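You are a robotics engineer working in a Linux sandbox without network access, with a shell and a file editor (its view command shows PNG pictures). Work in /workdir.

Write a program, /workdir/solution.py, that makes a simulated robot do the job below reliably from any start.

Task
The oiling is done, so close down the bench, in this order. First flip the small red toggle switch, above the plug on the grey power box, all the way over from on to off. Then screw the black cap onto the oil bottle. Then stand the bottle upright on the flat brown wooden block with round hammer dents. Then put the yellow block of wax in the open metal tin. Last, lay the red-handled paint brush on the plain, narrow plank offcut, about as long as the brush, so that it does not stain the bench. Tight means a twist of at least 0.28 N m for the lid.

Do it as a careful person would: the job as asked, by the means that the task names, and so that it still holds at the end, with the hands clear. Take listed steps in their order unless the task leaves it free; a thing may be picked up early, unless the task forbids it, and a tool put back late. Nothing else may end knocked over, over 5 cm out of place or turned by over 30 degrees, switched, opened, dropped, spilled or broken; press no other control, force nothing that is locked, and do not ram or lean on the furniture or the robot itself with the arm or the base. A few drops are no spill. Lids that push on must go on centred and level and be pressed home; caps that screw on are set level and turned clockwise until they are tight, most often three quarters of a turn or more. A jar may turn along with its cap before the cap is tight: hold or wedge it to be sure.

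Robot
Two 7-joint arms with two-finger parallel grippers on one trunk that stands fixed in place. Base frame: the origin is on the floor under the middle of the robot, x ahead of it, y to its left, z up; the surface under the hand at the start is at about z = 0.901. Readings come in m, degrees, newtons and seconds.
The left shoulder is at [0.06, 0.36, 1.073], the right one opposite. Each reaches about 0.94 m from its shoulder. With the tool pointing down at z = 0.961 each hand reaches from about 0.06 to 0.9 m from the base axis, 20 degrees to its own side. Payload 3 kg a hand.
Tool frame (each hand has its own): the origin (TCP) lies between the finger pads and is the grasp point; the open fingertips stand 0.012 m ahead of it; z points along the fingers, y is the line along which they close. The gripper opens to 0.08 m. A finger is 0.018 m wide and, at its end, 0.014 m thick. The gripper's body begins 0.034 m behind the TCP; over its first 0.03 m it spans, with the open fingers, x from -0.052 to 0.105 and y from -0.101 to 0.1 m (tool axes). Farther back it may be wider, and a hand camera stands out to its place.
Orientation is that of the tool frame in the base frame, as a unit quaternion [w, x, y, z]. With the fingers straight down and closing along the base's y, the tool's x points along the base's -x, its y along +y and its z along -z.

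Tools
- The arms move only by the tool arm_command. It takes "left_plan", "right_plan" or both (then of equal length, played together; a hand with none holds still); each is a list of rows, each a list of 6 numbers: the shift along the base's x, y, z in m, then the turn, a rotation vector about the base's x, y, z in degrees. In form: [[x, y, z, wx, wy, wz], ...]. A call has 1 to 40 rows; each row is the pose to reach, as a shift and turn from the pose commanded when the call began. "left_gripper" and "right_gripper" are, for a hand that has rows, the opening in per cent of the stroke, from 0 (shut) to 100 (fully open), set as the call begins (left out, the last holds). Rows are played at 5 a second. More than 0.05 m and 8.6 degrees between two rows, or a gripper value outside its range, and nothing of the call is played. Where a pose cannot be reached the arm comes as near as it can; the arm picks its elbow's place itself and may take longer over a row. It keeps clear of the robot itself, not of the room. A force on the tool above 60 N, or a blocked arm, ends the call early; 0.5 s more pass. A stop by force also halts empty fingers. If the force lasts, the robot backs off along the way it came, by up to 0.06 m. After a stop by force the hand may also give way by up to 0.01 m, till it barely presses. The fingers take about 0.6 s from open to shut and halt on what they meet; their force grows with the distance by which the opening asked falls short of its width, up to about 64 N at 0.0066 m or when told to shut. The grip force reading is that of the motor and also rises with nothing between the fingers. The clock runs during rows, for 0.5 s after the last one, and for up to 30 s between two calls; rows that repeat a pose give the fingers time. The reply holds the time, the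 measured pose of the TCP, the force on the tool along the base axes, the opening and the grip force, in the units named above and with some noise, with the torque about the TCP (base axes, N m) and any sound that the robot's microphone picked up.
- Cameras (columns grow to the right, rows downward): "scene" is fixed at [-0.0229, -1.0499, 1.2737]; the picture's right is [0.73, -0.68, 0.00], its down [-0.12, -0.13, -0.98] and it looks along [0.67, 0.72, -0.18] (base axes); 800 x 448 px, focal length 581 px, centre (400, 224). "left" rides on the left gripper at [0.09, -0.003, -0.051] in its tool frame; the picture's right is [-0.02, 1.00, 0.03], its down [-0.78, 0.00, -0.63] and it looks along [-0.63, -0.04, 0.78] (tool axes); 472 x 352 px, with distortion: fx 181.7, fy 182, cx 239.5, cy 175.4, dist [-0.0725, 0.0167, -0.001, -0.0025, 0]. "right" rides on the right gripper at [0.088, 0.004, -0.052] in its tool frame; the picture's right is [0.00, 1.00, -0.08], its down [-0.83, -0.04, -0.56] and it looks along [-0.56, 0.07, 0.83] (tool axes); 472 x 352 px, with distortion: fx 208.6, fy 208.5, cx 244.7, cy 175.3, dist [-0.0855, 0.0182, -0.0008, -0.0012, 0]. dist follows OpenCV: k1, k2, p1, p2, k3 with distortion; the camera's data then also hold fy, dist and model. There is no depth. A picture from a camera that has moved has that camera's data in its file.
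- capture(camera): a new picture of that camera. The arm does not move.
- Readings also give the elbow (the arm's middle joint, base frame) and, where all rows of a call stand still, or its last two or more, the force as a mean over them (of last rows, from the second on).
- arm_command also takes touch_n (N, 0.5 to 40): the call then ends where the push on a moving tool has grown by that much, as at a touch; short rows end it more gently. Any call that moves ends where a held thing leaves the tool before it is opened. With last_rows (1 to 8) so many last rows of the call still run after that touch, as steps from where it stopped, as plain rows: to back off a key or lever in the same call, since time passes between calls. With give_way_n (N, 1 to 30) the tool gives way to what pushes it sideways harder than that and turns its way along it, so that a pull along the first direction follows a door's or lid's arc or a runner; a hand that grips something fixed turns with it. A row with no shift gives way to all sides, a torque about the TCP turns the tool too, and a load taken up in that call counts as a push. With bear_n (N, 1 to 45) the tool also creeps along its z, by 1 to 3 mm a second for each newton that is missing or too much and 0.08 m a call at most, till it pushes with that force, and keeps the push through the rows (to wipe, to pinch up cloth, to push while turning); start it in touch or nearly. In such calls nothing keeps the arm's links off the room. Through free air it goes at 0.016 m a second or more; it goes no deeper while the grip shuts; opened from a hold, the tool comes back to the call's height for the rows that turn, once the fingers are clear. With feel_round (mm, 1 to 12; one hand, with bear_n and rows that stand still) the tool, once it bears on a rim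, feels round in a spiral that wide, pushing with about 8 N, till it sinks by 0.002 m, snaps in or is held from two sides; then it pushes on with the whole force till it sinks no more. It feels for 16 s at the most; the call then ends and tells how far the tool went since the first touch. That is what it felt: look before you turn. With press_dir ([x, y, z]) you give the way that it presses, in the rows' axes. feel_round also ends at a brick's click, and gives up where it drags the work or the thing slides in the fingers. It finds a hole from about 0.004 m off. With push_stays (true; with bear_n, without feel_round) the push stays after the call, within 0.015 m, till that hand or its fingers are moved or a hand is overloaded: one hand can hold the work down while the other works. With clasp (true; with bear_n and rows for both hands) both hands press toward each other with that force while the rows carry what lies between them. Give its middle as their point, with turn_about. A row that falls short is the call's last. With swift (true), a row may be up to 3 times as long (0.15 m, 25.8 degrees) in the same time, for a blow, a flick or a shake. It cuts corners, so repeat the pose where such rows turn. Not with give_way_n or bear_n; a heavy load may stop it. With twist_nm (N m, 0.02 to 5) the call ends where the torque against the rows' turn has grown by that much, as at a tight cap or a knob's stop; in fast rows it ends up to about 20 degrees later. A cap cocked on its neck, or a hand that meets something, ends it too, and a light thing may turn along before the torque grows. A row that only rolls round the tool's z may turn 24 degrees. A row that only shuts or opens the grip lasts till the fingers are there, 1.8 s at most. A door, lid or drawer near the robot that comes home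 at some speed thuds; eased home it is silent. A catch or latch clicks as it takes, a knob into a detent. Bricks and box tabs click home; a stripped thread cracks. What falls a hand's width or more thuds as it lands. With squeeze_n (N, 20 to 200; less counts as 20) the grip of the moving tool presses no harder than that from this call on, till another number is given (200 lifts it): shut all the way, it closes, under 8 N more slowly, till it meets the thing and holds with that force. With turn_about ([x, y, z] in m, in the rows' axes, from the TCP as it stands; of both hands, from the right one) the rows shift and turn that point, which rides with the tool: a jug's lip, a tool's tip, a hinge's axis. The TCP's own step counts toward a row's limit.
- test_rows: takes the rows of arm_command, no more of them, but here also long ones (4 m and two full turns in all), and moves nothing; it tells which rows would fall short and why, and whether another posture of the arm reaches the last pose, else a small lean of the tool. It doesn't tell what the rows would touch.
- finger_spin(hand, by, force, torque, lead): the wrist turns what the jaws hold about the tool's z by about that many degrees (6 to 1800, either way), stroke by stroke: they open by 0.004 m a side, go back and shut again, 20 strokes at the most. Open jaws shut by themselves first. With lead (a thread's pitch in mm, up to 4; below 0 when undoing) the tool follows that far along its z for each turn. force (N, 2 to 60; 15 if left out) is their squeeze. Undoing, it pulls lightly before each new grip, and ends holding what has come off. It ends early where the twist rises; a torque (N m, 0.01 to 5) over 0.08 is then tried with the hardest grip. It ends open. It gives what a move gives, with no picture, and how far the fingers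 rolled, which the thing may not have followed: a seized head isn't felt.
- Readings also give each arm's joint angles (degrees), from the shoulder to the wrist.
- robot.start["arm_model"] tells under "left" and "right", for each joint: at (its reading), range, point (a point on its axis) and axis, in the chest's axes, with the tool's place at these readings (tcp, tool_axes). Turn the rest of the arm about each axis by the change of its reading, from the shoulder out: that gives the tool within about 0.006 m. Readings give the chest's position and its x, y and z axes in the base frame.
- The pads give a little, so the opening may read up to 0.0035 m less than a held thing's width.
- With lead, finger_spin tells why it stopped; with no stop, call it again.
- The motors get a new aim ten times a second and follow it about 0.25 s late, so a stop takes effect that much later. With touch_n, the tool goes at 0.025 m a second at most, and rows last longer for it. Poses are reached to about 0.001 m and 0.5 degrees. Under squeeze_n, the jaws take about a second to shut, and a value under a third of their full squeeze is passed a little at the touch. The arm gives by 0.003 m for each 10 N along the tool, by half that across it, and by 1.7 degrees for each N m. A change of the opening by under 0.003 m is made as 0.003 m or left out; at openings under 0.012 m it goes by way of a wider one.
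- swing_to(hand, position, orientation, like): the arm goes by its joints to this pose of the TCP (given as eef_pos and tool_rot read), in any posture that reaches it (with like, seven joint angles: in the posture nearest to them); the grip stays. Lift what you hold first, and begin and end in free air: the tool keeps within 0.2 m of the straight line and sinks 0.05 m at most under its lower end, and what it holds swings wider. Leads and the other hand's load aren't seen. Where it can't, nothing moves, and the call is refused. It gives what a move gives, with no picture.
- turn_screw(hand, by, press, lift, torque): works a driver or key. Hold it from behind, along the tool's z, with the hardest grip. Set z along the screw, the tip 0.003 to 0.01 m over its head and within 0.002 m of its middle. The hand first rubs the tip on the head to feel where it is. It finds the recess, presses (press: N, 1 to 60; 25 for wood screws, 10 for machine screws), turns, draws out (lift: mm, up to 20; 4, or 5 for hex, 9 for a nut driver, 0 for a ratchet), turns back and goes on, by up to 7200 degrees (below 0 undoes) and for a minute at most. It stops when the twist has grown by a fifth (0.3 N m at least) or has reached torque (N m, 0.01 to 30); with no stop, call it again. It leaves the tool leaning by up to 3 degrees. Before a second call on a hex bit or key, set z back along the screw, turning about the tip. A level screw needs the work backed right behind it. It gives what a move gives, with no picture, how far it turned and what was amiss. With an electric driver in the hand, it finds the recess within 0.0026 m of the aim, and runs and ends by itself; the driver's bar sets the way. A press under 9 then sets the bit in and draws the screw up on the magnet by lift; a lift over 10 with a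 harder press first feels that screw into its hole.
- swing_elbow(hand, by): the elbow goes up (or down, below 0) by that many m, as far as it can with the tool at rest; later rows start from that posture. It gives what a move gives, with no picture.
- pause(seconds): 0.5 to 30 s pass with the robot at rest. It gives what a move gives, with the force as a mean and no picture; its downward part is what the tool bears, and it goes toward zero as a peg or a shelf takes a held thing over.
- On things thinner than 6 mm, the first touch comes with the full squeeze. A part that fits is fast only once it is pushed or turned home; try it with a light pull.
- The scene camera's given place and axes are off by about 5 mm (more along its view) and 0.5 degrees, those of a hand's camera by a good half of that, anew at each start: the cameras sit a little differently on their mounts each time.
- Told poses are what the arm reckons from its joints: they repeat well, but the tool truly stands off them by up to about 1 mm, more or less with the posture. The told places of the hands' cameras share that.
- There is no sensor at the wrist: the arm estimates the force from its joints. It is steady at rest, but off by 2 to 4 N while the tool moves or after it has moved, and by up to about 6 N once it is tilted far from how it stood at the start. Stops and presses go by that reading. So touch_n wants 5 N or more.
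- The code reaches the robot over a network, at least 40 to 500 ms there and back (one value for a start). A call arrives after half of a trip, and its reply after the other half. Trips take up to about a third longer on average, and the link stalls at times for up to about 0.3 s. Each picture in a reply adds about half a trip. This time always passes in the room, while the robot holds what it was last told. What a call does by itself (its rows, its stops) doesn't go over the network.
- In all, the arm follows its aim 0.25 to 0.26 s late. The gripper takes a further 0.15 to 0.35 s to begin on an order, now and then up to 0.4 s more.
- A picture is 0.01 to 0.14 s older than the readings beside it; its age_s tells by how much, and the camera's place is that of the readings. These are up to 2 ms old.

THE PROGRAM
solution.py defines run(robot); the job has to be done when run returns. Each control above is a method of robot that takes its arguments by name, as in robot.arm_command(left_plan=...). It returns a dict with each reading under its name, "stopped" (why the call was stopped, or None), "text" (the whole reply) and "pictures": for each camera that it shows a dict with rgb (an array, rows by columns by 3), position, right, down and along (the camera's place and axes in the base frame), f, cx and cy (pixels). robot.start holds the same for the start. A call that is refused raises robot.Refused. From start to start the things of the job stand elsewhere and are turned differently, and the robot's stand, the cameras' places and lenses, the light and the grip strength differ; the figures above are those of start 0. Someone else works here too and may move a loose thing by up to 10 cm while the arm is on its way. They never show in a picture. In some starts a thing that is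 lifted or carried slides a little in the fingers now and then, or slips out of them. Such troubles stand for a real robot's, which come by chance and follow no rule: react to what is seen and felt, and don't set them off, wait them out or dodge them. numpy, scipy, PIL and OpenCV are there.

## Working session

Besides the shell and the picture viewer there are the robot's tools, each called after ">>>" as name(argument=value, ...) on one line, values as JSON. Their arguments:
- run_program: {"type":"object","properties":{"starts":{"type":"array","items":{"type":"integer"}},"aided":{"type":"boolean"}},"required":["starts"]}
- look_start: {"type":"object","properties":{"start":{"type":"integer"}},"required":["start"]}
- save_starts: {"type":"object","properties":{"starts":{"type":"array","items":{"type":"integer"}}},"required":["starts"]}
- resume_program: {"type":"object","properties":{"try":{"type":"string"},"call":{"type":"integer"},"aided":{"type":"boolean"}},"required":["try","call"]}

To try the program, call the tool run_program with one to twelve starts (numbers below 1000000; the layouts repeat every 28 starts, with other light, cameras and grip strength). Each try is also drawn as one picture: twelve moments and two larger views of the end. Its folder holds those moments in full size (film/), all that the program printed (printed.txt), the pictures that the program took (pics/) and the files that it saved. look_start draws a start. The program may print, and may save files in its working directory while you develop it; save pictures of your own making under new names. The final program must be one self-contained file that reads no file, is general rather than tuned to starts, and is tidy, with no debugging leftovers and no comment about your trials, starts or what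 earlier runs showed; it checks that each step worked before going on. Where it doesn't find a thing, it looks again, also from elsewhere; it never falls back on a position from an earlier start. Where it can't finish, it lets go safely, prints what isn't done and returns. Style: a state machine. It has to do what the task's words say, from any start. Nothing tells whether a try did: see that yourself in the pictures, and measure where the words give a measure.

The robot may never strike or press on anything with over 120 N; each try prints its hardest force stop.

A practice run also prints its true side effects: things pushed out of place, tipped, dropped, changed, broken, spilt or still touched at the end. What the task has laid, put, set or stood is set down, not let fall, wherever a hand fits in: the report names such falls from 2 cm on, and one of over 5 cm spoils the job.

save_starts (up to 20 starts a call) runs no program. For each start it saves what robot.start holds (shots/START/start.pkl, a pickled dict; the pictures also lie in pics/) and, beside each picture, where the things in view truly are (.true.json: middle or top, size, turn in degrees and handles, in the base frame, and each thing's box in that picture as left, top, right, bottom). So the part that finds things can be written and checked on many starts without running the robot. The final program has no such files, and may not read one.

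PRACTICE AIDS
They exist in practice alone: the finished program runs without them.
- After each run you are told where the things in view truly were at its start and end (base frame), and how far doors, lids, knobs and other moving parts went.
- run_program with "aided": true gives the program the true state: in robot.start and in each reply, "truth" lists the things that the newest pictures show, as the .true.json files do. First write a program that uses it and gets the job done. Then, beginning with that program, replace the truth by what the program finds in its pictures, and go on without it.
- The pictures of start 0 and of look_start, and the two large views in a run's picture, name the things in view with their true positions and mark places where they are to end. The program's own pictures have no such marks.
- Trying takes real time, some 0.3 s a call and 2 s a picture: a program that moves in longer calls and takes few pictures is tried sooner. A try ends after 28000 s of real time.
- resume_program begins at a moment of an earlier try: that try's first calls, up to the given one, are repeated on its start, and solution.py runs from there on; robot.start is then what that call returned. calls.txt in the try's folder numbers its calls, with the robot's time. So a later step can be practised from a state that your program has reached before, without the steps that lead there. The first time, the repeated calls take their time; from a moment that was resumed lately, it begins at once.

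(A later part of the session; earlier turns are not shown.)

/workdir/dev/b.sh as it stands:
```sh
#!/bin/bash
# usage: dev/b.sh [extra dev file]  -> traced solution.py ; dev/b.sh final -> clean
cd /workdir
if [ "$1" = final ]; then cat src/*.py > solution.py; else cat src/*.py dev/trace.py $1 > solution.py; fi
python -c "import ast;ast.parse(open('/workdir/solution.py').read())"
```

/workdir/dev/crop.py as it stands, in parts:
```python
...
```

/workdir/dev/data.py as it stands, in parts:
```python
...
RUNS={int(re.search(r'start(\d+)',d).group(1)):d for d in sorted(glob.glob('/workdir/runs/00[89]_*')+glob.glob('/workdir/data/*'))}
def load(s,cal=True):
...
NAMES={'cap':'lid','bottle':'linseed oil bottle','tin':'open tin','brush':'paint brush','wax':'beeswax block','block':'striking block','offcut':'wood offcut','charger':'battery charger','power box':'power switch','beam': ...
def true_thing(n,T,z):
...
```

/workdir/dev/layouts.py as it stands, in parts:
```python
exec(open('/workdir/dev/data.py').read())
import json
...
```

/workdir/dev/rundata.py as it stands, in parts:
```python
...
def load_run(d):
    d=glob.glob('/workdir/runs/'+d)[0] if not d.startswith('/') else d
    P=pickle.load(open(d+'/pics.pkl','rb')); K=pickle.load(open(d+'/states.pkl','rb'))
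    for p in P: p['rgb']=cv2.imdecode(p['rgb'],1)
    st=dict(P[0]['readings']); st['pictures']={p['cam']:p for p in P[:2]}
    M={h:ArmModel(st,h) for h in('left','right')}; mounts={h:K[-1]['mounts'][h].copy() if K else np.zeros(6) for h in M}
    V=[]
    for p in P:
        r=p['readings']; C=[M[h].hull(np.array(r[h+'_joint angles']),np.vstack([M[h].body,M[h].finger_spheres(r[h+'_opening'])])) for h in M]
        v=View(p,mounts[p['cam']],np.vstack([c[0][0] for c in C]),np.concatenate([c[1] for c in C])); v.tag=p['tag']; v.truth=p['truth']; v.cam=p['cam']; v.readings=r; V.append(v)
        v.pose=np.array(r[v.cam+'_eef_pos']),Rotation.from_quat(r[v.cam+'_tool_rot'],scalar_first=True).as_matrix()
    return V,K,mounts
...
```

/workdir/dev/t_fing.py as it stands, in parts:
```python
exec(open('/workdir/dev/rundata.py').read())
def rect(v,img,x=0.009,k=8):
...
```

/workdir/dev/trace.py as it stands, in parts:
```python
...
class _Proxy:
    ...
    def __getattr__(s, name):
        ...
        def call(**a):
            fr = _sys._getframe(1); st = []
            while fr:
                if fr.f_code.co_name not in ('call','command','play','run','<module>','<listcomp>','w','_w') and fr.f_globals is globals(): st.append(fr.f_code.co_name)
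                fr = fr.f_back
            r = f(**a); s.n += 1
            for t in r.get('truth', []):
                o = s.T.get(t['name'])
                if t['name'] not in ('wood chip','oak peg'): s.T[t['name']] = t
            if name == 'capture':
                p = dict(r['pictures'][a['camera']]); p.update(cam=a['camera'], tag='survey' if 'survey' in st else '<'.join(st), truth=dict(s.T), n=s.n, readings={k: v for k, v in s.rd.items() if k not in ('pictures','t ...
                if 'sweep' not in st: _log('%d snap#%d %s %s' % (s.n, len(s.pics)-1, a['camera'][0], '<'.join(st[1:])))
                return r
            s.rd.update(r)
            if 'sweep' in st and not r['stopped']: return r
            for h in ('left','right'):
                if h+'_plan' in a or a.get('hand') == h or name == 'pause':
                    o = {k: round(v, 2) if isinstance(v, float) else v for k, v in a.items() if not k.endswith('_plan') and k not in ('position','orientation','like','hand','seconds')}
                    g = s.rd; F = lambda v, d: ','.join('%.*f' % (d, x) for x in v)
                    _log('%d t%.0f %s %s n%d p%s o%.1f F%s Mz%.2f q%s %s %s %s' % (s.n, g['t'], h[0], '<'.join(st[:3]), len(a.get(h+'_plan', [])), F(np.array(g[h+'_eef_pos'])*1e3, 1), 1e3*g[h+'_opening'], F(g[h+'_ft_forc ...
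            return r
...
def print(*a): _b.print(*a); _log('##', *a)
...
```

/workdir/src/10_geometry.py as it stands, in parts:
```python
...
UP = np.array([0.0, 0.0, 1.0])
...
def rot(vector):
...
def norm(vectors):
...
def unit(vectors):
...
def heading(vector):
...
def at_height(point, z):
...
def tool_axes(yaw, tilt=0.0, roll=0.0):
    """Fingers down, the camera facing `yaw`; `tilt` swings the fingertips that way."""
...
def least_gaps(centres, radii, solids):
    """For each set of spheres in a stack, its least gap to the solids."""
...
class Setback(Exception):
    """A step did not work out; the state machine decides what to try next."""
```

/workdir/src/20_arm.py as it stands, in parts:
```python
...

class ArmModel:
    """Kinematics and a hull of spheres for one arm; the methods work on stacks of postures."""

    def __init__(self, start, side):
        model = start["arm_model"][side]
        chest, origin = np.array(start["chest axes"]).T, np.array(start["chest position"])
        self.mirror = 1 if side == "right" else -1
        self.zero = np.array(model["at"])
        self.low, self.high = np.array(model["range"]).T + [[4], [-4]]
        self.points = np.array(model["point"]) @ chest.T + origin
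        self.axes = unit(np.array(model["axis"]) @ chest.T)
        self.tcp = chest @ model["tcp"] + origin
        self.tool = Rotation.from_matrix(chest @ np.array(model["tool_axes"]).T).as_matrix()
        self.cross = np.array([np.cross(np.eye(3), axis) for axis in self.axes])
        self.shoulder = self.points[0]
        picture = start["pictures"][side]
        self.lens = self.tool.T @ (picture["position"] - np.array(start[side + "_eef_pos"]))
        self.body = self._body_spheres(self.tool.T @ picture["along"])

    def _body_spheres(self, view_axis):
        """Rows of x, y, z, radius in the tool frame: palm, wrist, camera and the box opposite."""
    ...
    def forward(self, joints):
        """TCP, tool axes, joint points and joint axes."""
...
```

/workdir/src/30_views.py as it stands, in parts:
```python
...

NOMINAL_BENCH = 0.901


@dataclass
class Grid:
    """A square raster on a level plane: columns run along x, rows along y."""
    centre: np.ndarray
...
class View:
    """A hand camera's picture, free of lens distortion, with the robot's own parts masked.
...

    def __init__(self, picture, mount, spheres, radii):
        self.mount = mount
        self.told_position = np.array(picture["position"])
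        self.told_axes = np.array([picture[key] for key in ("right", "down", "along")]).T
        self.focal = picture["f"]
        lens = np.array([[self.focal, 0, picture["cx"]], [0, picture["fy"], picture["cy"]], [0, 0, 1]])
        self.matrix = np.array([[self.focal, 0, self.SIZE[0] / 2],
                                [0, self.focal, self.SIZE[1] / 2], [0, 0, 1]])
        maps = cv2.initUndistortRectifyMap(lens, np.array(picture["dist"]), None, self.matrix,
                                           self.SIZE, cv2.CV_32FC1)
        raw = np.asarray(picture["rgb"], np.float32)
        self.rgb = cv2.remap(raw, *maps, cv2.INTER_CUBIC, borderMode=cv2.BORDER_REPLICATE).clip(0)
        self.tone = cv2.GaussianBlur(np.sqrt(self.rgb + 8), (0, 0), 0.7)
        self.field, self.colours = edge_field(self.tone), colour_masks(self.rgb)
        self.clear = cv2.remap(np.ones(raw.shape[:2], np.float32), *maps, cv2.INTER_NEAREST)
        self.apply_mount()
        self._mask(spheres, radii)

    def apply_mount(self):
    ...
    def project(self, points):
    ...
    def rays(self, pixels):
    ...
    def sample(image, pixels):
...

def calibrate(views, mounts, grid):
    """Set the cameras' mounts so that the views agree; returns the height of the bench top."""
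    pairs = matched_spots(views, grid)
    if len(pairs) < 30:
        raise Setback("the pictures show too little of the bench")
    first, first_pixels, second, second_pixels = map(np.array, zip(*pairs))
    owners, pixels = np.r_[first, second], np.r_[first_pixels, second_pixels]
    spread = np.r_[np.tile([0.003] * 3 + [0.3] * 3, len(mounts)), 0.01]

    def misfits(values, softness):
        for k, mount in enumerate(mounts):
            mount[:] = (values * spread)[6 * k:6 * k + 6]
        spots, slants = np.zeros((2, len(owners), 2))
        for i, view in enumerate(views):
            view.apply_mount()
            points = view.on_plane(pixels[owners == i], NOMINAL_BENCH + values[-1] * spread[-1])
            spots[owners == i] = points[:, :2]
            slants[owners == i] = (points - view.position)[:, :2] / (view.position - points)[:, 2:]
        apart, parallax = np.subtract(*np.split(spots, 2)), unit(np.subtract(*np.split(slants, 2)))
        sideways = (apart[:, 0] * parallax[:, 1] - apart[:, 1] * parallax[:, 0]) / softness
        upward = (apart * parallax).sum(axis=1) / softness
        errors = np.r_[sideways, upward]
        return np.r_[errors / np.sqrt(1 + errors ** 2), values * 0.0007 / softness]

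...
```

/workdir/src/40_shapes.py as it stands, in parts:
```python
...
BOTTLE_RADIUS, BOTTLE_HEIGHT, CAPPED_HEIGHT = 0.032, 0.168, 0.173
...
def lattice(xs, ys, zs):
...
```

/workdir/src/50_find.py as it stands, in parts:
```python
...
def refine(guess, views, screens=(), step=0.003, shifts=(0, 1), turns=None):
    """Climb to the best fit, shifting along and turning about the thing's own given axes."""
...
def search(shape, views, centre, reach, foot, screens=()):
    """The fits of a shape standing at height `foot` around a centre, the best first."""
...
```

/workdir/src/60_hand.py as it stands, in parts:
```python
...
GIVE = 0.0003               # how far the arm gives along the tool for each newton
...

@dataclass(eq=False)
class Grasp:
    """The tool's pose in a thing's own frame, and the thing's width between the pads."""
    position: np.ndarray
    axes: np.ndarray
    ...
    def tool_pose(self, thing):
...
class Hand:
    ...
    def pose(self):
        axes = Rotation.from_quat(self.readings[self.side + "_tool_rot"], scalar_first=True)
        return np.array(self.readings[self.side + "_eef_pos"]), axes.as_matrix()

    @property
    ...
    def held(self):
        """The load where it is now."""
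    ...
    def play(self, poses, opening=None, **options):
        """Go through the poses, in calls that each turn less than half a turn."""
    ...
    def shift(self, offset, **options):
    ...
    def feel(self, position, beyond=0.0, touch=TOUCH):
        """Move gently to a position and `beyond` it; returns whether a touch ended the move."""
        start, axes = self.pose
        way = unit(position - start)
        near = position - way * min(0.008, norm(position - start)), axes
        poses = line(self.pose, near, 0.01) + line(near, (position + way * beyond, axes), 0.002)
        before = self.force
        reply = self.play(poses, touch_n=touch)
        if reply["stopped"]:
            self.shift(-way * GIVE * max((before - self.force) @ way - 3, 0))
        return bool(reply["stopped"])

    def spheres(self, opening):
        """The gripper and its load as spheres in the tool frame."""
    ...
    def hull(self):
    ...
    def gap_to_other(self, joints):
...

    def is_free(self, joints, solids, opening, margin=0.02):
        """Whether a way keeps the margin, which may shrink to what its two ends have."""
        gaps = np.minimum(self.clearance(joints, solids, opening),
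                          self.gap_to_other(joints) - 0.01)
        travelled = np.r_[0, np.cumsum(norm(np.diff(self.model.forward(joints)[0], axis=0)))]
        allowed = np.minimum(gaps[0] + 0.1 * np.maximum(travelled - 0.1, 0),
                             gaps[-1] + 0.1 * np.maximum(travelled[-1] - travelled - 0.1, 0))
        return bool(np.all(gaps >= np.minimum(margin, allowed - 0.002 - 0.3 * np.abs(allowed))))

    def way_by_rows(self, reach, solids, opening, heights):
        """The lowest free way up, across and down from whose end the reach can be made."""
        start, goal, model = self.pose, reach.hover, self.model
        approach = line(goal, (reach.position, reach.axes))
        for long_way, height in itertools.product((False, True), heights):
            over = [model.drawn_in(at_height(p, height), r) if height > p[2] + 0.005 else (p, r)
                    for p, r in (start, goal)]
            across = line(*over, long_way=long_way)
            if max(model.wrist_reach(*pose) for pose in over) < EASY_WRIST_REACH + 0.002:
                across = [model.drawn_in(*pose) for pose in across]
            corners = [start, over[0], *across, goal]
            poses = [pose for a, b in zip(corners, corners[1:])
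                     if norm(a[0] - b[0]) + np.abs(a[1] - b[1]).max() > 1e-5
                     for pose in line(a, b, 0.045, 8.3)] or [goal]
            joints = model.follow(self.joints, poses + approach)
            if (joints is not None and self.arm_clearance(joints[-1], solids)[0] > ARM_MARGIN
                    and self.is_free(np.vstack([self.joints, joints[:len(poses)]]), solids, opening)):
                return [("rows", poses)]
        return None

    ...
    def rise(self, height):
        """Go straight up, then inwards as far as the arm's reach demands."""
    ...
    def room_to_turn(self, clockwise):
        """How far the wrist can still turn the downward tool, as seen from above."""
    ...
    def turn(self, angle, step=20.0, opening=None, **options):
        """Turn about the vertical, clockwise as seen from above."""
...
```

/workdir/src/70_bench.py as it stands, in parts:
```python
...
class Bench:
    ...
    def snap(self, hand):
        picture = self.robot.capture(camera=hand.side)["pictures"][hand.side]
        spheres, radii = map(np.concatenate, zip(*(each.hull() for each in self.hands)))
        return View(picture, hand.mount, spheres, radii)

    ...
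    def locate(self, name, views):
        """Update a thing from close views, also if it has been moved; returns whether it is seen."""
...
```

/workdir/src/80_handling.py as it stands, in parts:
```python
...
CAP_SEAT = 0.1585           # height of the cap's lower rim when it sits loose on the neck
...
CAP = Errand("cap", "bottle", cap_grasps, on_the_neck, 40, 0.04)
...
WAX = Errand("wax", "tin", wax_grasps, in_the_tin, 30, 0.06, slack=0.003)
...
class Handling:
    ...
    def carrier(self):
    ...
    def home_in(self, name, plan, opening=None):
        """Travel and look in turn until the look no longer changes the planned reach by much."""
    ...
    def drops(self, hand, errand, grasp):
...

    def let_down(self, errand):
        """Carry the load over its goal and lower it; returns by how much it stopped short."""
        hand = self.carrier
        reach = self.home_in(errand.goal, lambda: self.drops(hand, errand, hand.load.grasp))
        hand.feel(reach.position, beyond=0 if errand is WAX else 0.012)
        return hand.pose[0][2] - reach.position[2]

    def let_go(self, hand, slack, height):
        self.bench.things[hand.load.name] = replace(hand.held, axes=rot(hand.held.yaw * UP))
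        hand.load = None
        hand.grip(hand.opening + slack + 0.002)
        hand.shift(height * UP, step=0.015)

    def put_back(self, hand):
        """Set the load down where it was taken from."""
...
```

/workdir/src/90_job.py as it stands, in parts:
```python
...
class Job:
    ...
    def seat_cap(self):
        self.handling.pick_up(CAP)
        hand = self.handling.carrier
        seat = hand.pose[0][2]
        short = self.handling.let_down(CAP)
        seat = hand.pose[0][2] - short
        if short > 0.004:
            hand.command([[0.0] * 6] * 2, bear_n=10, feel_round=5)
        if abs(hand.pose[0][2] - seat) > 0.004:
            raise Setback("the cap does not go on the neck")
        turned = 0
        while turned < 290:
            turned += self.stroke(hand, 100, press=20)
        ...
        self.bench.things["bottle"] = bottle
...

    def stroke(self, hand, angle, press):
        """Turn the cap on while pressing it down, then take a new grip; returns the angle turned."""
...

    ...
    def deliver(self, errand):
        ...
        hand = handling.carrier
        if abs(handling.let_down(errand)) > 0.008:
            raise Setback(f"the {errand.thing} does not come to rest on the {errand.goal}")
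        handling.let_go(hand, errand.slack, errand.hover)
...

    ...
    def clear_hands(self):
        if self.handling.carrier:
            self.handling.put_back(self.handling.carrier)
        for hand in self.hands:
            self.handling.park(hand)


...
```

View /workdir/tmp/a.png

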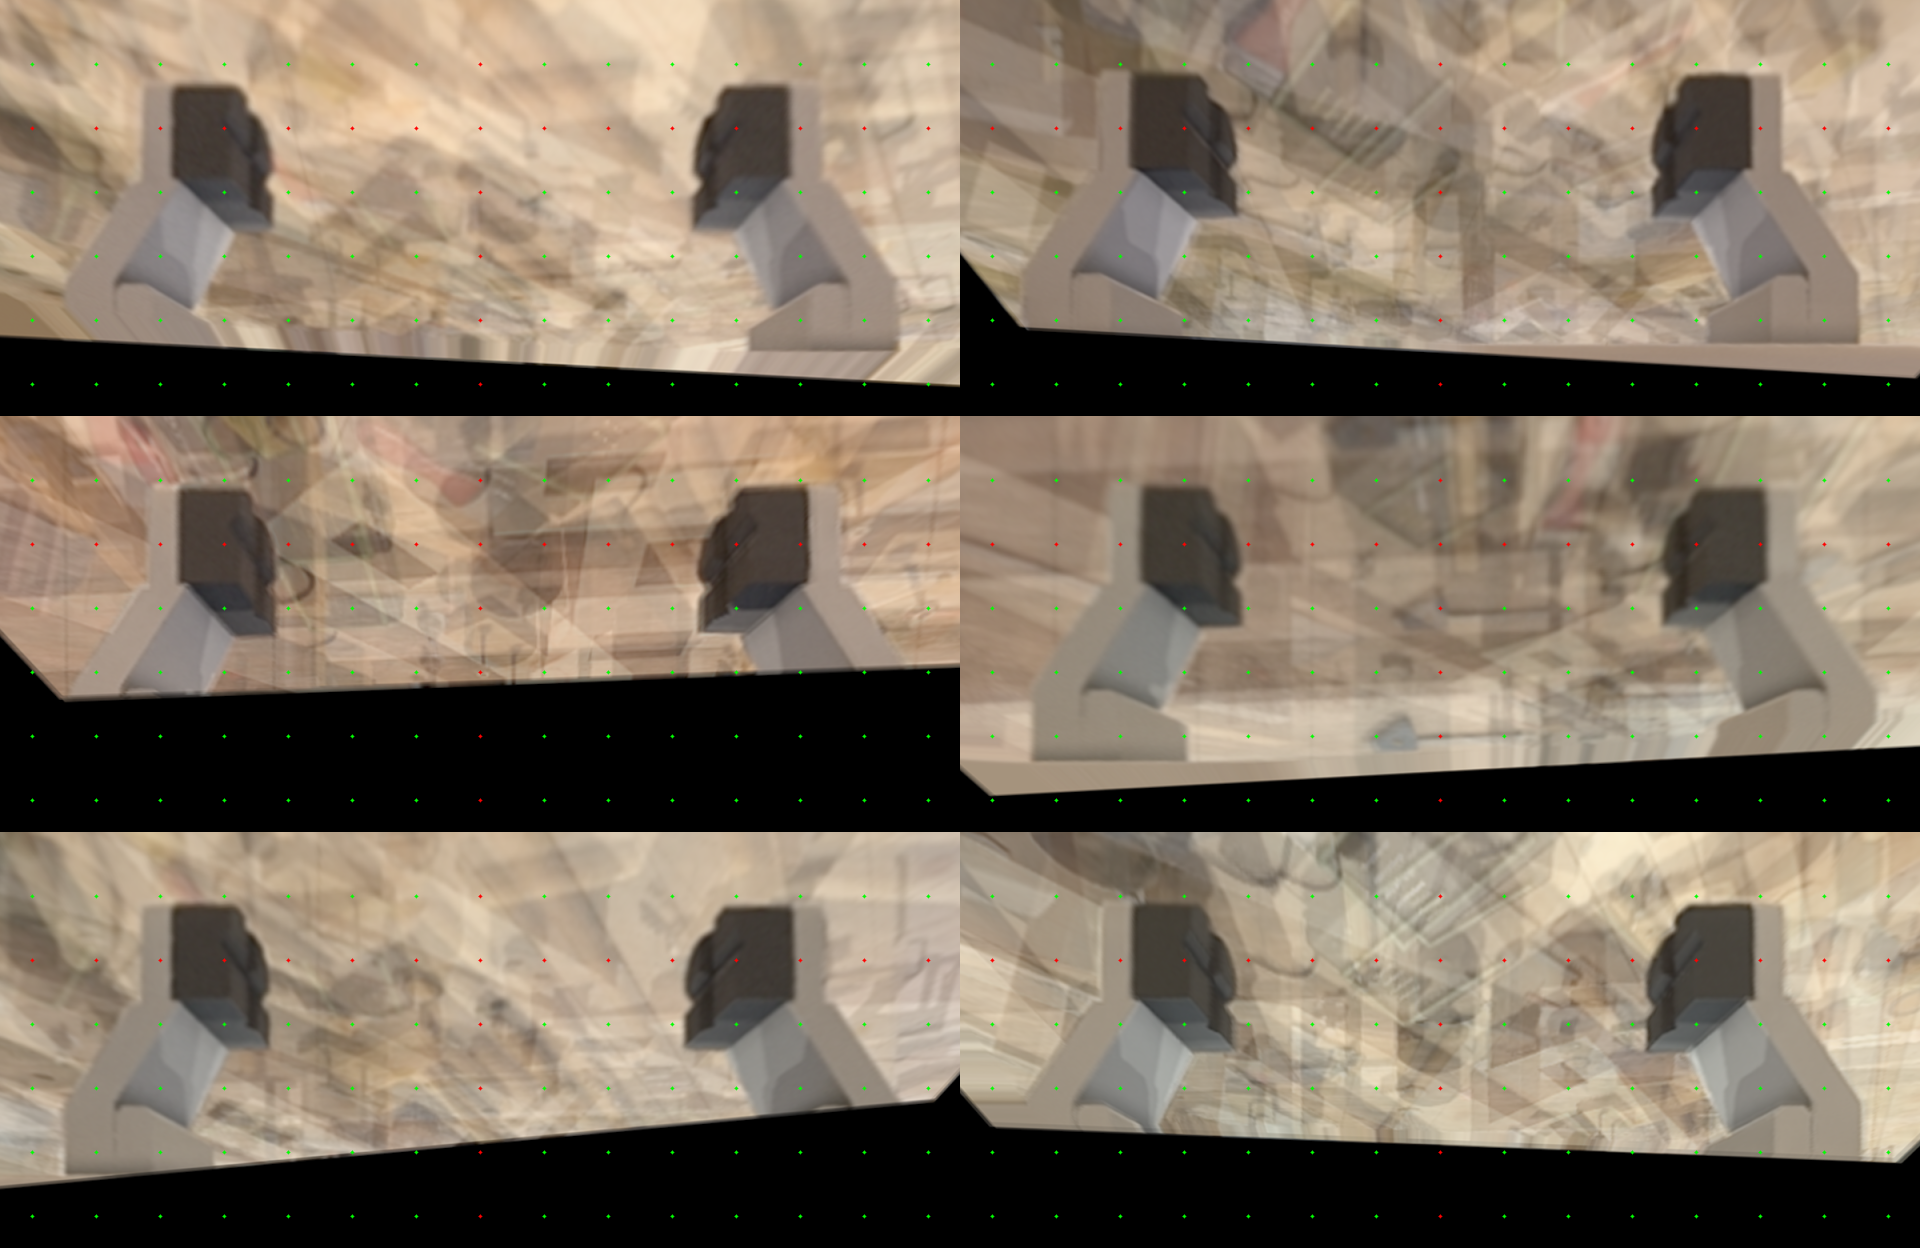

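```bash
cd /workdir && python - <<'EOF'
p='src/30_views.py'; s=open(p).read()
s=s.replace('''    def __init__(self, picture, mount, spheres, radii):
        self.mount = mount
''','''    def __init__(self, picture, tool_pose, mount, spheres, radii):
        self.tool_pose, self.mount = tool_pose, mount
''')
s=s.replace('''def calibrate(''','''def pad_sightings(views):
    """Where one camera's views show the two open finger pads: view, true point, pixel."""
    view, field = views[0], np.mean([view.field[..., :2] for view in views], axis=0)
    shifts = np.stack(np.meshgrid(*[np.arange(-16, 16.1, 0.25)] * 2), axis=-1).reshape(-1, 1, 2)
    sightings = []
    for side in (-1, 1):
        ends = view.tool_pose[0] + PAD_EDGES * [1, side, 1] @ view.tool_pose[1].T
        points = np.linspace(ends[:, 0], ends[:, 1], 9)
        pixels = view.project(points)
        doubled = np.tile(-(unit(pixels[-1] - pixels[0]) @ [1, 1j]) ** 2, len(points))
        found = view.sample(field, pixels.reshape(-1, 2) + shifts) @ [1, -1j]
        middle = points.mean(axis=(0, 1))
        sightings.append((view, middle, view.project(middle) + shifts[(found @ doubled).real.argmax(), 0]))
    return sightings


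def calibrate(''')
s=s.replace('''NOMINAL_BENCH = 0.901
''','''NOMINAL_BENCH = 0.901

# The edges of one pad that the hand's camera sees with the gripper fully open, in the tool frame.
PAD_EDGES = np.array([[(9, 48.2, -5), (9, 48.2, 7)], [(9, 39, 8), (9, 47, 8)],
                      [(7, 47.8, -6.5), (-7, 47.8, -6.5)], [(-9, 40.5, -6.5), (-9, 46, -6.5)]]) / 1000
''')
s=s.replace('''    spread = np.r_''','''    pads = [sighting for mount in mounts
            for sighting in pad_sightings([view for view in views if view.mount is mount])]
    spread = np.r_''')
s=s.replace('''        return np.r_[errors / np.sqrt(1 + errors ** 2), values * 0.0007 / softness]''','''        off_pads = np.ravel([view.project(point) - pixel for view, point, pixel in pads])
        return np.r_[errors / np.sqrt(1 + errors ** 2), np.r_[values, PADW * off_pads] * 0.0007 / softness]''')
s=s.replace("NOMINAL_BENCH = 0.901\n","NOMINAL_BENCH = 0.901\nPADW = 5\n")
open(p,'w').write(s)
for p in('dev/data.py','dev/rundata.py'):
    s=open(p).read()
    s=s.replace("v=View(p,mounts","v=View(p,(np.array(r[p['cam']+'_eef_pos']),Rotation.from_quat(r[p['cam']+'_tool_rot'],scalar_first=True).as_matrix()),mounts")
    open(p,'w').write(s)
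EOF
cat > dev/t_pad.py <<'EOF'
exec(open('/workdir/dev/data.py').read())
np.set_printoptions(precision=2)
O=[];E=[]
for s in sorted(RUNS):
    V,T,z,m,mid=load(s,cal=False)
    for c in m:
        S=[v for v in V if v.cam==c and v.tag=='survey']; v=S[0]; o=[]
        field=np.mean([a.field[...,:2] for a in S],axis=0)
        for side,(v,pt,px) in zip((-1,1),pad_sightings(S)):
            R=v.tool_pose[1]; ray=v.rays(px)@R; e=(v.position-pt)@R; o+=list(1e3*(e-ray*e[0]/ray[0])[1:])
            ee=[]
            for k,ax in enumerate((1,2,1,2)):
                sc=[];D=np.arange(-2,2.01,0.05)
                for d in D:
                    ed=PAD_EDGES[k].copy(); ed[:,ax]+=d/1e3; ends=v.tool_pose[0]+ed*[1,side,1]@R.T
                    P=v.project(np.linspace(*ends,9))+px-v.project(pt); w=-(unit(P[-1]-P[0])@[1,1j])**2
                    sc.append((v.sample(field,P)@[1,-1j]*w).real.mean())
                ee+=[D[np.argmax(sc)],max(sc)]
            E.append(ee)
        O.append(o)
O=np.array(O);print(O.mean(0),O.std(0),np.abs(O).max(0)); print(np.mean(E,0),np.std(E,0),np.min(E,0))
EOF
python dev/t_pad.py
cat > dev/t_cal.py <<'EOF'
exec(open('/workdir/dev/data.py').read())
from multiprocessing import Pool
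def f(s):
    global PADW,PAD_EDGES
    V,T,z,m,mid=load(s,cal=False); S=[v for v in V if v.tag=='survey']; zt=T['linseed oil bottle']['foot_top_z'][0]; out=[]; P0=PAD_EDGES.copy()
    for w,dz in eval(sys.argv[1]):
        PADW=w; PAD_EDGES=P0+[0,0,dz/1e3]
        for k in m: m[k][:]=0
        for v in V: v.apply_mount()
        z=calibrate(S,list(m.values()),Grid(np.array([0.65,mid]),0.55,0.002)); d=[];e=[]
        for n in('wax','tin','block','offcut'):
            tt=true_thing(n,T,z); F=[refine(tt,[v],step=0.002).position for v in V if v.tag==NAMES[n]]
            if len(F)==2: d.append(norm(F[0]-F[1]))
            e+=[a-tt.position for a in F]
        out.append([1e3*(z-zt),1e3*np.mean(d),1e3*np.mean(norm(np.array(e))),1e3*np.mean(norm(e-np.mean(e,0)))])
    PAD_EDGES=P0
    return out
O=np.array(Pool(2).map(f,sorted(RUNS)))
for k,a in enumerate(eval(sys.argv[1])):
    print(a)
    for j,l in enumerate(['z','pair','err','scat']): print('%6s'%l,*['%4.1f'%x for x in O[:,k,j]],'| %.2f %.2f'%(O[:,k,j].mean(),O[:,k,j].std()))
EOF
python dev/t_cal.py "[(0,0),(5,0),(5,1),(5,-1)]"
```

```text
[-0.86  1.99  0.38  2.02] [2.2  2.7  2.44 2.76] [5.43 5.97 4.78 7.62]
[ 0.05  0.79 -0.41  0.7  -0.09  0.73  0.06  0.65] [0.1  0.04 1.   0.07 0.23 0.05 0.34 0.08] [-0.25  0.71 -1.95  0.54 -1.6   0.57 -1.    0.44]
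(0, 0)
     z  0.4 -0.9 -0.2 -2.0  0.4 -0.1 -0.1 -0.6  2.1 -0.5  1.1 -0.6 -0.8 -0.7 | -0.17 0.94
  pair  3.0  2.2  3.2  1.9  3.7  2.4  3.5  2.6  3.4  1.8  2.2  6.4  1.5  4.6 | 3.04 1.25
   err  2.6  1.3  2.5  1.8  3.5  1.3  2.4  1.7  2.7  2.4  1.8  4.0  1.0  4.1 | 2.37 0.95
  scat  1.8  1.3  1.9  1.5  2.6  1.3  2.2  1.7  2.2  1.3  1.4  3.6  0.9  2.5 | 1.86 0.68
(5, 0)
     z  0.4 -0.7  0.4 -1.3  0.2 -0.0  0.8 -0.2  1.4 -0.2  1.5 -0.6 -0.2 -0.0 | 0.10 0.75
  pair  3.0  2.2  3.1  2.0  4.3  2.4  3.5  2.4  3.7  2.6  2.3  6.4  1.3  3.7 | 3.07 1.20
   err  2.6  1.3  2.3  1.9  3.0  1.3  2.3  1.7  2.8  2.1  1.9  4.0  1.0  3.7 | 2.28 0.86
  scat  1.8  1.3  1.8  1.6  2.6  1.3  2.2  1.7  2.3  1.4  1.4  3.6  0.9  2.2 | 1.85 0.66
(5, 1)
     z -0.2 -1.5 -0.4 -2.0 -0.6 -0.8  0.4 -0.9  0.5 -1.0  0.8 -1.4 -0.9 -0.8 | -0.61 0.77
  pair  3.3  2.3  3.4  1.9  4.0  2.4  3.2  2.6  4.2  1.9  2.1  5.6  1.5  4.7 | 3.07 1.15
   err  2.8  1.4  2.6  1.8  2.8  1.3  2.3  1.7  3.1  2.3  1.9  3.6  1.0  4.2 | 2.34 0.88
  scat  2.2  1.4  1.9  1.5  2.6  1.2  2.2  1.7  2.7  1.3  1.7  3.1  0.9  2.5 | 1.92 0.63
(5, -1)
     z  1.2  0.0  1.1 -0.6  1.1  0.7  1.1  0.6  2.2  0.6  2.3  0.2  0.6  0.8 | 0.84 0.75
  pair  2.9  2.8  2.6  1.7  3.3  2.2  3.5  2.3  3.3  3.3  1.9  6.8  1.4  2.9 | 2.93 1.23
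   err  2.4  1.6  2.3  2.2  3.2  1.4  2.7  1.7  2.7  2.5  1.9  4.3  1.2  3.4 | 2.40 0.81
  scat  1.9  1.5  1.6  1.7  2.4  1.2  2.5  1.7  2.2  1.7  1.3  3.8  1.0  1.7 | 1.86 0.68
```

```bash
cd /workdir && rm -f runs/00*/cal.pkl && cat > dev/t_bias.py <<'EOF'
exec(open('/workdir/dev/data.py').read())
from multiprocessing import Pool
N=('cap','bottle','wax','tin','block','offcut')
def f(s):
    V,T,z,m,mid=load(s); zt=T['linseed oil bottle']['foot_top_z'][0]; out={}
    for n in N:
        tt=true_thing(n,T,z)
        for k,v in enumerate([v for v in V if v.tag==NAMES[n]]):
            g=refine(tt,[v],step=0.002); ax=rot(heading(tt.position-v.position)*UP)
            out[n,k]=(1e3*(g.position-tt.position)@ax)[:2]
    return out
O=Pool(2).map(f,sorted(RUNS))
print(' '*10,*['%4d'%s for s in sorted(RUNS)])
for j,l in enumerate(('rad','lat')):
  for n in N:
    for k in(0,1):
        a=np.array([o.get((n,k),[np.nan]*2)[j] for o in O]); print('%6s'%n,l,*['%4.1f'%x for x in a],'| %.2f %.2f'%(np.nanmean(a),np.nanstd(a)))
EOF
python dev/t_bias.py; python - <<'EOF'
import pickle,numpy as np
from scipy.spatial.transform import Rotation
P=pickle.load(open('/workdir/runs/009_start19/pics.pkl','rb'))
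for p in P:
    if p['cam']=='right':
        r=p['readings']; R=Rotation.from_quat(r['right_tool_rot'],scalar_first=True).as_matrix()
        print(p['tag'][:8],p.get('age_s'),np.round(1e3*(np.array(p['position'])-r['right_eef_pos'])@R,1),np.round(np.array(p['along'])@R,4))
print({k:v for k,v in P[-1].items() if k not in('rgb','truth','readings')},P[-1]['readings']['right_tool_rot'])
EOF
```

```text
              1    2    3    4    5    6    9   11   13   15   19   21   22   25
   cap rad  2.4 -1.2  4.1 -0.5 -0.7  0.5  2.1  0.4  1.0 -0.7 -0.1  2.0 -0.4  0.5 | 0.68 1.45
   cap rad  4.4 -0.2  3.8  0.6 -0.8 -0.6  1.5  0.8  1.5  0.1  0.7 -4.7  0.0  3.4 | 0.74 2.17
bottle rad  1.9 -1.2  2.4 -1.2  3.6  0.5  1.4  0.8  0.8 -1.1 -0.8 -4.2 -0.7  2.5 | 0.34 1.94
bottle rad  2.2 -1.6  3.4 -1.0  3.6 -2.5  1.6 -0.9  1.0 -1.1 -0.6 -2.0 -0.3  1.7 | 0.24 1.92
   wax rad  0.8 -0.6  0.9 -0.9  2.5  1.0 -0.0  2.0  2.6 -0.1  1.5 -4.4 -0.4  2.0 | 0.50 1.75
   wax rad  3.1 -0.3 -1.6  0.6  2.2  0.3 -1.5 -0.4 -2.4 -0.9  1.1 -4.5  1.2  3.3 | 0.03 2.07
   tin rad  2.1 -0.5  2.8 -2.5 -0.9  0.3  2.9 -0.2  2.1 -0.5 -0.6 -1.9 -1.0  5.2 | 0.53 2.08
   tin rad  2.8  1.8  3.4 -1.3  4.6 -0.1  2.0  1.4  2.9 -3.5 -0.4 -4.7 -0.7  5.0 | 0.94 2.78
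 block rad  0.8 -0.6  0.6 -1.2  1.3 -0.1  1.6  0.4  0.6 -0.2 -0.8  0.7  0.0  3.3 | 0.45 1.09
 block rad -0.0  0.1 -0.0 -1.7  2.1 -1.2  0.9 -1.1  2.6 -0.5 -1.9 -4.9 -0.1  0.9 | -0.34 1.79
offcut rad  1.8 -1.7  2.3 -1.7  5.5  0.7 -2.4 -0.1 -0.0 -1.5 -1.0 -4.5 -0.6  3.1 | -0.01 2.46
offcut rad  2.1  0.5  1.6 -0.6  1.6 -1.4  1.6 -2.2  1.3 -1.3  0.1 -4.5 -1.1 -0.8 | -0.21 1.78
   cap lat -0.6 -0.2 -0.9 -0.2 -2.3  0.5 -1.6  0.3  1.2  0.7  2.6  0.5  0.0 -0.4 | -0.02 1.15
   cap lat -2.3 -0.0 -1.0  0.5 -0.7  1.0 -1.3  0.9  1.7 -1.5  1.9 -0.0  0.5 -4.4 | -0.34 1.63
bottle lat -1.5 -0.3  0.2 -0.5  0.1  0.2 -0.8 -0.3  1.1 -2.2  2.8 -1.6  1.2 -2.8 | -0.32 1.40
bottle lat -1.8 -0.8 -1.2 -0.0 -1.3  0.8 -1.4  0.5  1.8  0.2  2.1 -0.4  0.6 -2.4 | -0.23 1.28
   wax lat -1.2  0.9 -0.2 -2.5 -0.5 -1.3  0.2  0.2  1.6 -2.8  0.4  0.4 -1.1 -2.4 | -0.58 1.31
   wax lat -3.9 -0.1 -2.9 -1.3 -2.8  1.9 -2.4  3.2  1.5 -1.8  2.4 -2.2  1.5 -1.2 | -0.57 2.20
   tin lat  0.5  0.9 -0.7 -1.0 -0.6 -0.6 -1.7  0.8  2.0  0.7  1.8  0.7  0.5 -1.2 | 0.14 1.07
   tin lat -0.9 -1.9 -0.1  0.1 -2.4  0.1 -2.0  1.9  2.6 -0.5  2.1 -2.8  1.1 -1.6 | -0.29 1.69
 block lat  2.4 -0.6  0.8  1.0 -0.2  0.3  0.1 -0.9  2.3 -2.1  0.6  0.8  0.1 -3.2 | 0.09 1.45
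 block lat -0.7 -1.6 -2.3  1.3  0.3  0.9  2.6  0.5  3.1 -1.2  1.8 -0.5  0.5 -2.0 | 0.19 1.61
offcut lat -1.8 -0.9 -1.1  0.5  1.2  1.6 -1.4 -0.5  0.7 -1.7  1.6 -1.6 -0.2 -1.9 | -0.39 1.24
offcut lat -2.4 -0.6  0.7  1.9  1.8  2.0 -0.9 -0.1  2.1 -1.4  1.4 -1.2  1.2 -2.1 | 0.17 1.56
survey 0.097 [ 84.5   5.1 -48.4] [-0.6201  0.0597  0.7822]
survey 0.087 [ 84.4   4.7 -48.3] [-0.6204  0.0611  0.7818]
survey 0.107 [ 84.2   4.1 -48.4] [-0.62    0.0617  0.7821]
survey 0.093 [ 84.6   5.4 -48.1] [-0.6212  0.0583  0.7816]
survey 0.09 [ 84.    5.2 -48.7] [-0.6209  0.0593  0.7816]
survey 0.1 [ 84.9   5.2 -48.7] [-0.6219  0.0605  0.7807]
power sw 0.107 [ 84.7   4.9 -47.8] [-0.6197  0.0612  0.7825]
power sw 0.09 [ 84.4   5.2 -48.2] [-0.6199  0.0592  0.7825]
paint br 0.086 [ 83.9   4.3 -48.3] [-0.6212  0.06    0.7813]
paint br 0.106 [ 84.5   4.6 -48.1] [-0.6214  0.0594  0.7812]
lid 0.093 [ 84.4   4.7 -48.5] [-0.6189  0.0618  0.7829]
lid 0.09 [ 84.5   5.  -48.5] [-0.6223  0.0591  0.7806]
linseed  0.1 [ 84.3   5.3 -48.1] [-0.6204  0.0638  0.7817]
linseed  0.1 [ 84.3   5.3 -48.5] [-0.6219  0.0591  0.781 ]
beeswax  0.106 [ 84.7   4.7 -48.2] [-0.6211  0.0601  0.7814]
beeswax  0.083 [ 84.4   5.6 -48.2] [-0.6208  0.0581  0.7817]
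wood off 0.113 [ 84.7   5.1 -48.5] [-0.6203  0.0596  0.782 ]
wood off 0.1 [ 84.7   5.  -48.5] [-0.6222  0.0581  0.7807]
striking 0.086 [ 84.1   4.7 -47.7] [-0.6222  0.0623  0.7803]
striking 0.096 [ 84.4   5.1 -48.7] [-0.6215  0.0592  0.7811]
open tin 0.083 [ 84.2   4.2 -47.9] [-0.6207  0.0598  0.7818]
open tin 0.083 [ 84.3   5.2 -48.5] [-0.6215  0.0581  0.7812]
{'position': array([ 0.7231, -0.4225,  1.13  ]), 'right': array([-0.6102,  0.7919,  0.0246]), 'down': array([0.6171, 0.4555, 0.6416]), 'along': array([ 0.4968,  0.4067, -0.7666]), 'f': 183.0, 'cx': 241.2, 'cy': 172.9, 'fy': 182.6, 'dist': array([-0.0815,  0.0352, -0.0002,  0.0003,  0.    ]), 'model': 'radial', 'age_s': 0.083, 'cam': 'right', 'tag': 'open tin'} [0.01, -0.29, 0.957, 0.006]
```

```bash
cd /workdir && rm -f runs/00*/cal.pkl && python - <<'EOF'
p='src/30_views.py'; s=open(p).read()
s=s.replace('''    def __init__(self, picture, tool_pose, mount, spheres, radii):
        self.tool_pose, self.mount = tool_pose, mount
        self.told_position = np.array(picture["position"])
        self.told_axes = np.array([picture[key] for key in ("right", "down", "along")]).T
''','''    def __init__(self, picture, model, mount, spheres, radii):
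        self.mount = mount
        self.told_position, self.told_axes = camera_pose(picture)
        tool = self.told_axes @ model.lens_axes.T
        self.tool_pose = self.told_position - tool @ model.lens, tool
''')
open(p,'w').write(s)
p='src/20_arm.py'; s=open(p).read()
s=s.replace('''        picture = start["pictures"][side]
        self.lens = self.tool.T @ (picture["position"] - np.array(start[side + "_eef_pos"]))
        self.body = self._body_spheres(self.tool.T @ picture["along"])
''','''        (lens, lens_axes), (tcp, tool) = camera_pose(start["pictures"][side]), tool_pose(start, side)
        self.lens, self.lens_axes = tool.T @ (lens - tcp), tool.T @ lens_axes
        self.body = self._body_spheres(self.lens_axes[:, 2])
''')
s=s.replace('''class ArmModel:''','''def tool_pose(readings, side):
    axes = Rotation.from_quat(readings[side + "_tool_rot"], scalar_first=True)
    return np.array(readings[side + "_eef_pos"]), axes.as_matrix()


def camera_pose(picture):
    return np.array(picture["position"]), np.array([picture[key] for key in ("right", "down", "along")]).T


class ArmModel:''')
open(p,'w').write(s)
p='src/60_hand.py'; s=open(p).read()
s=s.replace('''        axes = Rotation.from_quat(self.readings[self.side + "_tool_rot"], scalar_first=True)
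        return np.array(self.readings[self.side + "_eef_pos"]), axes.as_matrix()
''','''        return tool_pose(self.readings, self.side)
''')
open(p,'w').write(s)
p='src/70_bench.py'; s=open(p).read()
s=s.replace("View(picture, hand.mount","View(picture, hand.model, hand.mount")
open(p,'w').write(s)
for p in('dev/data.py','dev/rundata.py'):
    s=open(p).read()
    s=s.replace("v=View(p,(np.array(r[p['cam']+'_eef_pos']),Rotation.from_quat(r[p['cam']+'_tool_rot'],scalar_first=True).as_matrix()),mounts","v=View(p,M[p['cam']],mounts")
    s=s.replace("            for v in V: v.apply_mount()","        for v in V: v.apply_mount()")
    open(p,'w').write(s)
p='dev/t_cal.py'; s=open(p).read()
s=s.replace("d=[];e=[]","d=[];e=[]; [v.apply_mount() for v in V]")
open(p,'w').write(s)
EOF
python dev/t_pad.py; python dev/t_cal.py "[(0,0),(5,0),(5,1),(10,0)]"; python dev/t_bias.py | awk '{print $1,$2,$(NF-1),$NF}' | paste - - 
```

```text
[-0.86  2.    0.39  2.03] [2.22 2.7  2.43 2.75] [5.43 5.97 4.78 7.62]
[ 0.04  0.79 -0.41  0.7  -0.1   0.73  0.06  0.65] [0.1  0.04 1.   0.07 0.23 0.05 0.34 0.08] [-0.2   0.71 -1.95  0.56 -1.6   0.57 -1.    0.44]
(0, 0)
     z  0.4 -0.9 -0.2 -2.0  0.4 -0.1 -0.1 -0.6  2.1 -0.5  1.1 -0.6 -0.8 -0.7 | -0.17 0.94
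  pair  1.2  2.2  1.4  1.5  2.1  1.4  1.4  2.1  0.9  1.6  1.8  1.2  1.7  1.4 | 1.56 0.37
   err  1.4  2.4  1.3  2.4  1.4  0.9  1.3  2.0  1.6  1.0  1.4  1.0  1.2  1.3 | 1.46 0.47
  scat  1.1  1.3  1.1  0.9  1.3  0.8  1.3  1.2  1.4  1.0  1.4  0.9  1.1  1.3 | 1.15 0.20
(5, 0)
     z  0.4 -0.7  0.4 -1.3  0.2 -0.1  0.8 -0.2  1.4 -0.2  1.5 -0.6 -0.2 -0.0 | 0.10 0.75
  pair  1.2  1.8  1.2  1.3  1.6  1.9  1.1  2.6  0.9  2.1  1.5  1.5  2.0  1.9 | 1.61 0.44
   err  1.5  2.0  1.3  1.7  2.3  1.6  1.2  2.0  1.6  1.4  1.0  1.4  1.3  1.1 | 1.53 0.36
  scat  1.1  1.1  1.3  0.8  1.7  1.0  1.2  1.5  1.5  1.2  1.0  1.0  1.2  1.2 | 1.20 0.23
(5, 1)
     z -0.2 -1.5 -0.4 -2.0 -0.6 -0.8  0.4 -0.9  0.5 -1.0  0.8 -1.4 -0.9 -0.8 | -0.61 0.76
  pair  1.2  1.3  1.5  1.0  2.6  1.7  0.8  2.2  0.9  2.2  1.6  1.4  1.9  1.8 | 1.58 0.50
   err  1.5  1.9  1.3  1.7  2.5  1.4  1.2  2.0  1.5  1.5  1.0  1.3  1.1  1.1 | 1.51 0.40
  scat  1.1  0.7  1.2  0.8  1.7  1.0  1.2  1.3  1.4  1.3  1.0  0.9  1.1  1.1 | 1.12 0.25
(10, 0)
     z  0.4 -0.9  0.4 -1.5 -0.1 -0.2  0.7 -0.3  1.1 -0.3  1.5 -1.4 -0.2 -0.2 | -0.07 0.83
  pair  1.2  2.0  1.3  1.7  2.4  2.2  1.9  2.4  1.1  2.6  1.7  0.9  2.0  2.1 | 1.82 0.52
   err  1.5  2.0  1.2  1.7  2.5  1.9  1.4  1.9  1.6  1.8  1.0  2.0  1.4  1.2 | 1.65 0.37
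  scat  1.1  1.1  1.1  0.9  1.6  1.2  1.3  1.4  1.5  1.5  1.0  1.0  1.2  1.2 | 1.24 0.20
1 2 22 25	cap rad 0.86 0.79
cap rad 1.03 0.66	bottle rad -0.06 0.62
bottle rad -0.42 0.66	wax rad 0.95 0.98
wax rad 0.92 0.83	tin rad 1.18 1.26
tin rad 0.93 1.23	block rad 0.42 0.72
block rad -0.02 0.96	offcut rad -0.05 0.90
offcut rad -0.03 0.98	cap lat 0.07 0.88
cap lat -0.02 0.89	bottle lat -0.28 0.87
bottle lat 0.15 0.49	wax lat -0.27 1.22
wax lat 0.21 1.34	tin lat -0.21 1.52
tin lat -0.20 1.22	block lat 0.01 1.15
block lat 0.03 0.94	offcut lat -0.02 0.86
offcut lat 0.10 1.06	
```

```bash
cd /workdir && rm -f runs/00*/cal.pkl && python - <<'EOF'
p='src/30_views.py'; s=open(p).read()
a=s.index('def pad_sightings'); b=s.index('def calibrate('); s=s[:a]+s[b:]
a=s.index('PADW = 5'); b=s.index('\n\n@dataclass\nclass Grid'); s=s[:a]+s[b:]
s=s.replace('''    pads = [sighting for mount in mounts
            for sighting in pad_sightings([view for view in views if view.mount is mount])]
''','')
s=s.replace('''        off_pads = np.ravel([view.project(point) - pixel for view, point, pixel in pads])
        return np.r_[errors / np.sqrt(1 + errors ** 2), np.r_[values, PADW * off_pads] * 0.0007 / softness]''','''        return np.r_[errors / np.sqrt(1 + errors ** 2), values * 0.0007 / softness]''')
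s=s.replace("picture, model, mount, spheres","picture, mount, spheres").replace('''        tool = self.told_axes @ model.lens_axes.T
        self.tool_pose = self.told_position - tool @ model.lens, tool
''','').replace('''        self.told_position, self.told_axes = camera_pose(picture)
''','''        self.told_position = np.array(picture["position"])
        self.told_axes = np.array([picture[key] for key in ("right", "down", "along")]).T
''')
open(p,'w').write(s)
p='src/20_arm.py'; s=open(p).read()
a=s.index('def camera_pose'); b=s.index('class ArmModel'); s=s[:a]+s[b:]
s=s.replace('''        (lens, lens_axes), (tcp, tool) = camera_pose(start["pictures"][side]), tool_pose(start, side)
        self.lens, self.lens_axes = tool.T @ (lens - tcp), tool.T @ lens_axes
        self.body = self._body_spheres(self.lens_axes[:, 2])
''','''        picture, (tcp, tool) = start["pictures"][side], tool_pose(start, side)
        self.lens = tool.T @ (picture["position"] - tcp)
        self.body = self._body_spheres(tool.T @ picture["along"])
''')
open(p,'w').write(s)
p='src/70_bench.py'; s=open(p).read()
s=s.replace("View(picture, hand.model, hand.mount","View(picture, hand.mount")
open(p,'w').write(s)
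for p in('dev/data.py','dev/rundata.py'):
    s=open(p).read(); s=s.replace("v=View(p,M[p['cam']],mounts","v=View(p,mounts"); open(p,'w').write(s)

p='src/60_hand.py'; s=open(p).read()
s=s.replace('''        before = self.force
        reply = self.play(poses, touch_n=touch)
        if reply["stopped"]:
            self.shift(-way * GIVE * max((before - self.force) @ way - 3, 0))
        return bool(reply["stopped"])
''','''        return bool(self.play(poses, touch_n=touch)["stopped"])
''')
a=s.index('    def is_free'); b=s.index('    def way_by_rows')
s=s[:a]+'''    def is_free(self, joints, solids, opening, margin=0.02):
        """Whether a way keeps the margin from each obstacle, or near its ends what they have."""
        centres, radii = self.model.hull(joints, self.spheres(opening))
        gaps = np.array([self.gap_to_other(joints) - 0.01]
                        + [least_gaps(centres, radii, [solid]) for solid in solids])
        travelled = np.r_[0, np.cumsum(norm(np.diff(self.model.forward(joints)[0], axis=0)))]
        allowed = np.minimum(gaps[:, :1] + 0.2 * np.maximum(travelled - 0.08, 0),
                             gaps[:, -1:] + 0.2 * np.maximum(travelled[-1] - travelled - 0.08, 0))
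        return bool(np.all(gaps >= np.minimum(margin, allowed - 0.001 - 0.3 * np.maximum(allowed, 0))))

'''+s[b:]
open(p,'w').write(s)

p='src/80_handling.py'; s=open(p).read()
a=s.index('    def let_down'); b=s.index('    def let_go')
s=s[:a]+'''    def carry(self, errand):
        """Take the load over its goal; returns the reach at which it rests there."""
        hand = self.carrier
        return self.home_in(errand.goal, lambda: self.drops(hand, errand, hand.load.grasp))

'''+s[b:]
open(p,'w').write(s)

p='src/90_job.py'; s=open(p).read()
a=s.index('        seat = hand.pose[0][2]\n'); b=s.index('        turned = 0\n')
s=s[:a]+'''        seat = self.handling.carry(CAP).position[2]
        self.tap_onto_neck(hand, at_height(self.sight_neck(hand), seat))
'''+s[b:]
s=s.replace('''    def stroke(self''','''    def sight_neck(self, hand):
        """Where the tool has the cap over the neck. Errors of looks from opposite sides cancel."""
        first = self.bench.things["bottle"].position
        clockwise = hand.room_to_turn(True) > hand.room_to_turn(False)
        hand.turn(min(hand.room_to_turn(clockwise), 170) * (1 if clockwise else -1))
        if not self.bench.locate("bottle", [self.bench.snap(hand)]):
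            raise Setback("the bottle is not under the cap")
        second = self.bench.things["bottle"].position
        if norm(first - second) > 0.009:
            raise Setback("the bottle has moved")
        return (first + second) / 2 + hand.pose[0] - hand.held.position

    @staticmethod
    def tap_onto_neck(hand, seat):
        """Let the cap down, each time at the likeliest spot not yet tried, until it slips on."""
        spots = seat + lattice(*[np.linspace(-0.005, 0.005, 26)] * 2, [0])
        chances, axes = np.exp(-(norm(spots - seat) / 0.002) ** 2), tool_axes(heading(-hand.pose[1][:, 0]))
        for _ in range(40):
            spot = spots[chances.argmax()]
            above = seat[2] + BOTTLE_HEIGHT - CAP_SEAT + 0.004
            hand.play([(at_height(point, above), axes) for point in (hand.pose[0], spot)])
            hand.feel(spot, beyond=0.004)
            if hand.pose[0][2] < seat[2] + 0.005:
                return
            chances *= 1 - 0.98 * np.exp(-(norm((spots - hand.pose[0])[:, :2]) / 0.001) ** 4)
        raise Setback("the cap does not go on the neck")

    def stroke(self''')
s=s.replace('''        if abs(handling.let_down(errand)) > 0.008:
''','''        rest = handling.carry(errand).position
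        hand.feel(rest, beyond=0 if errand is WAX else 0.012)
        if abs(hand.pose[0][2] - rest[2]) > 0.008:
''')
s=s.replace('''        if self.handling.carrier:
            self.handling.put_back(self.handling.carrier)
''','''        if self.handling.carrier:
            self.handling.carrier.rise(0.05)
            self.handling.put_back(self.handling.carrier)
''')
open(p,'w').write(s)
EOF
echo "ATTEMPTS=1" > tmp/x.py; dev/b.sh tmp/x.py
sed -i "s/'STOP '+r\['stopped'\] if/'STOP '+r['stopped'].split('): ')[-1][:48] if/" dev/trace.py; dev/b.sh tmp/x.py
```

```text
(no output)
```

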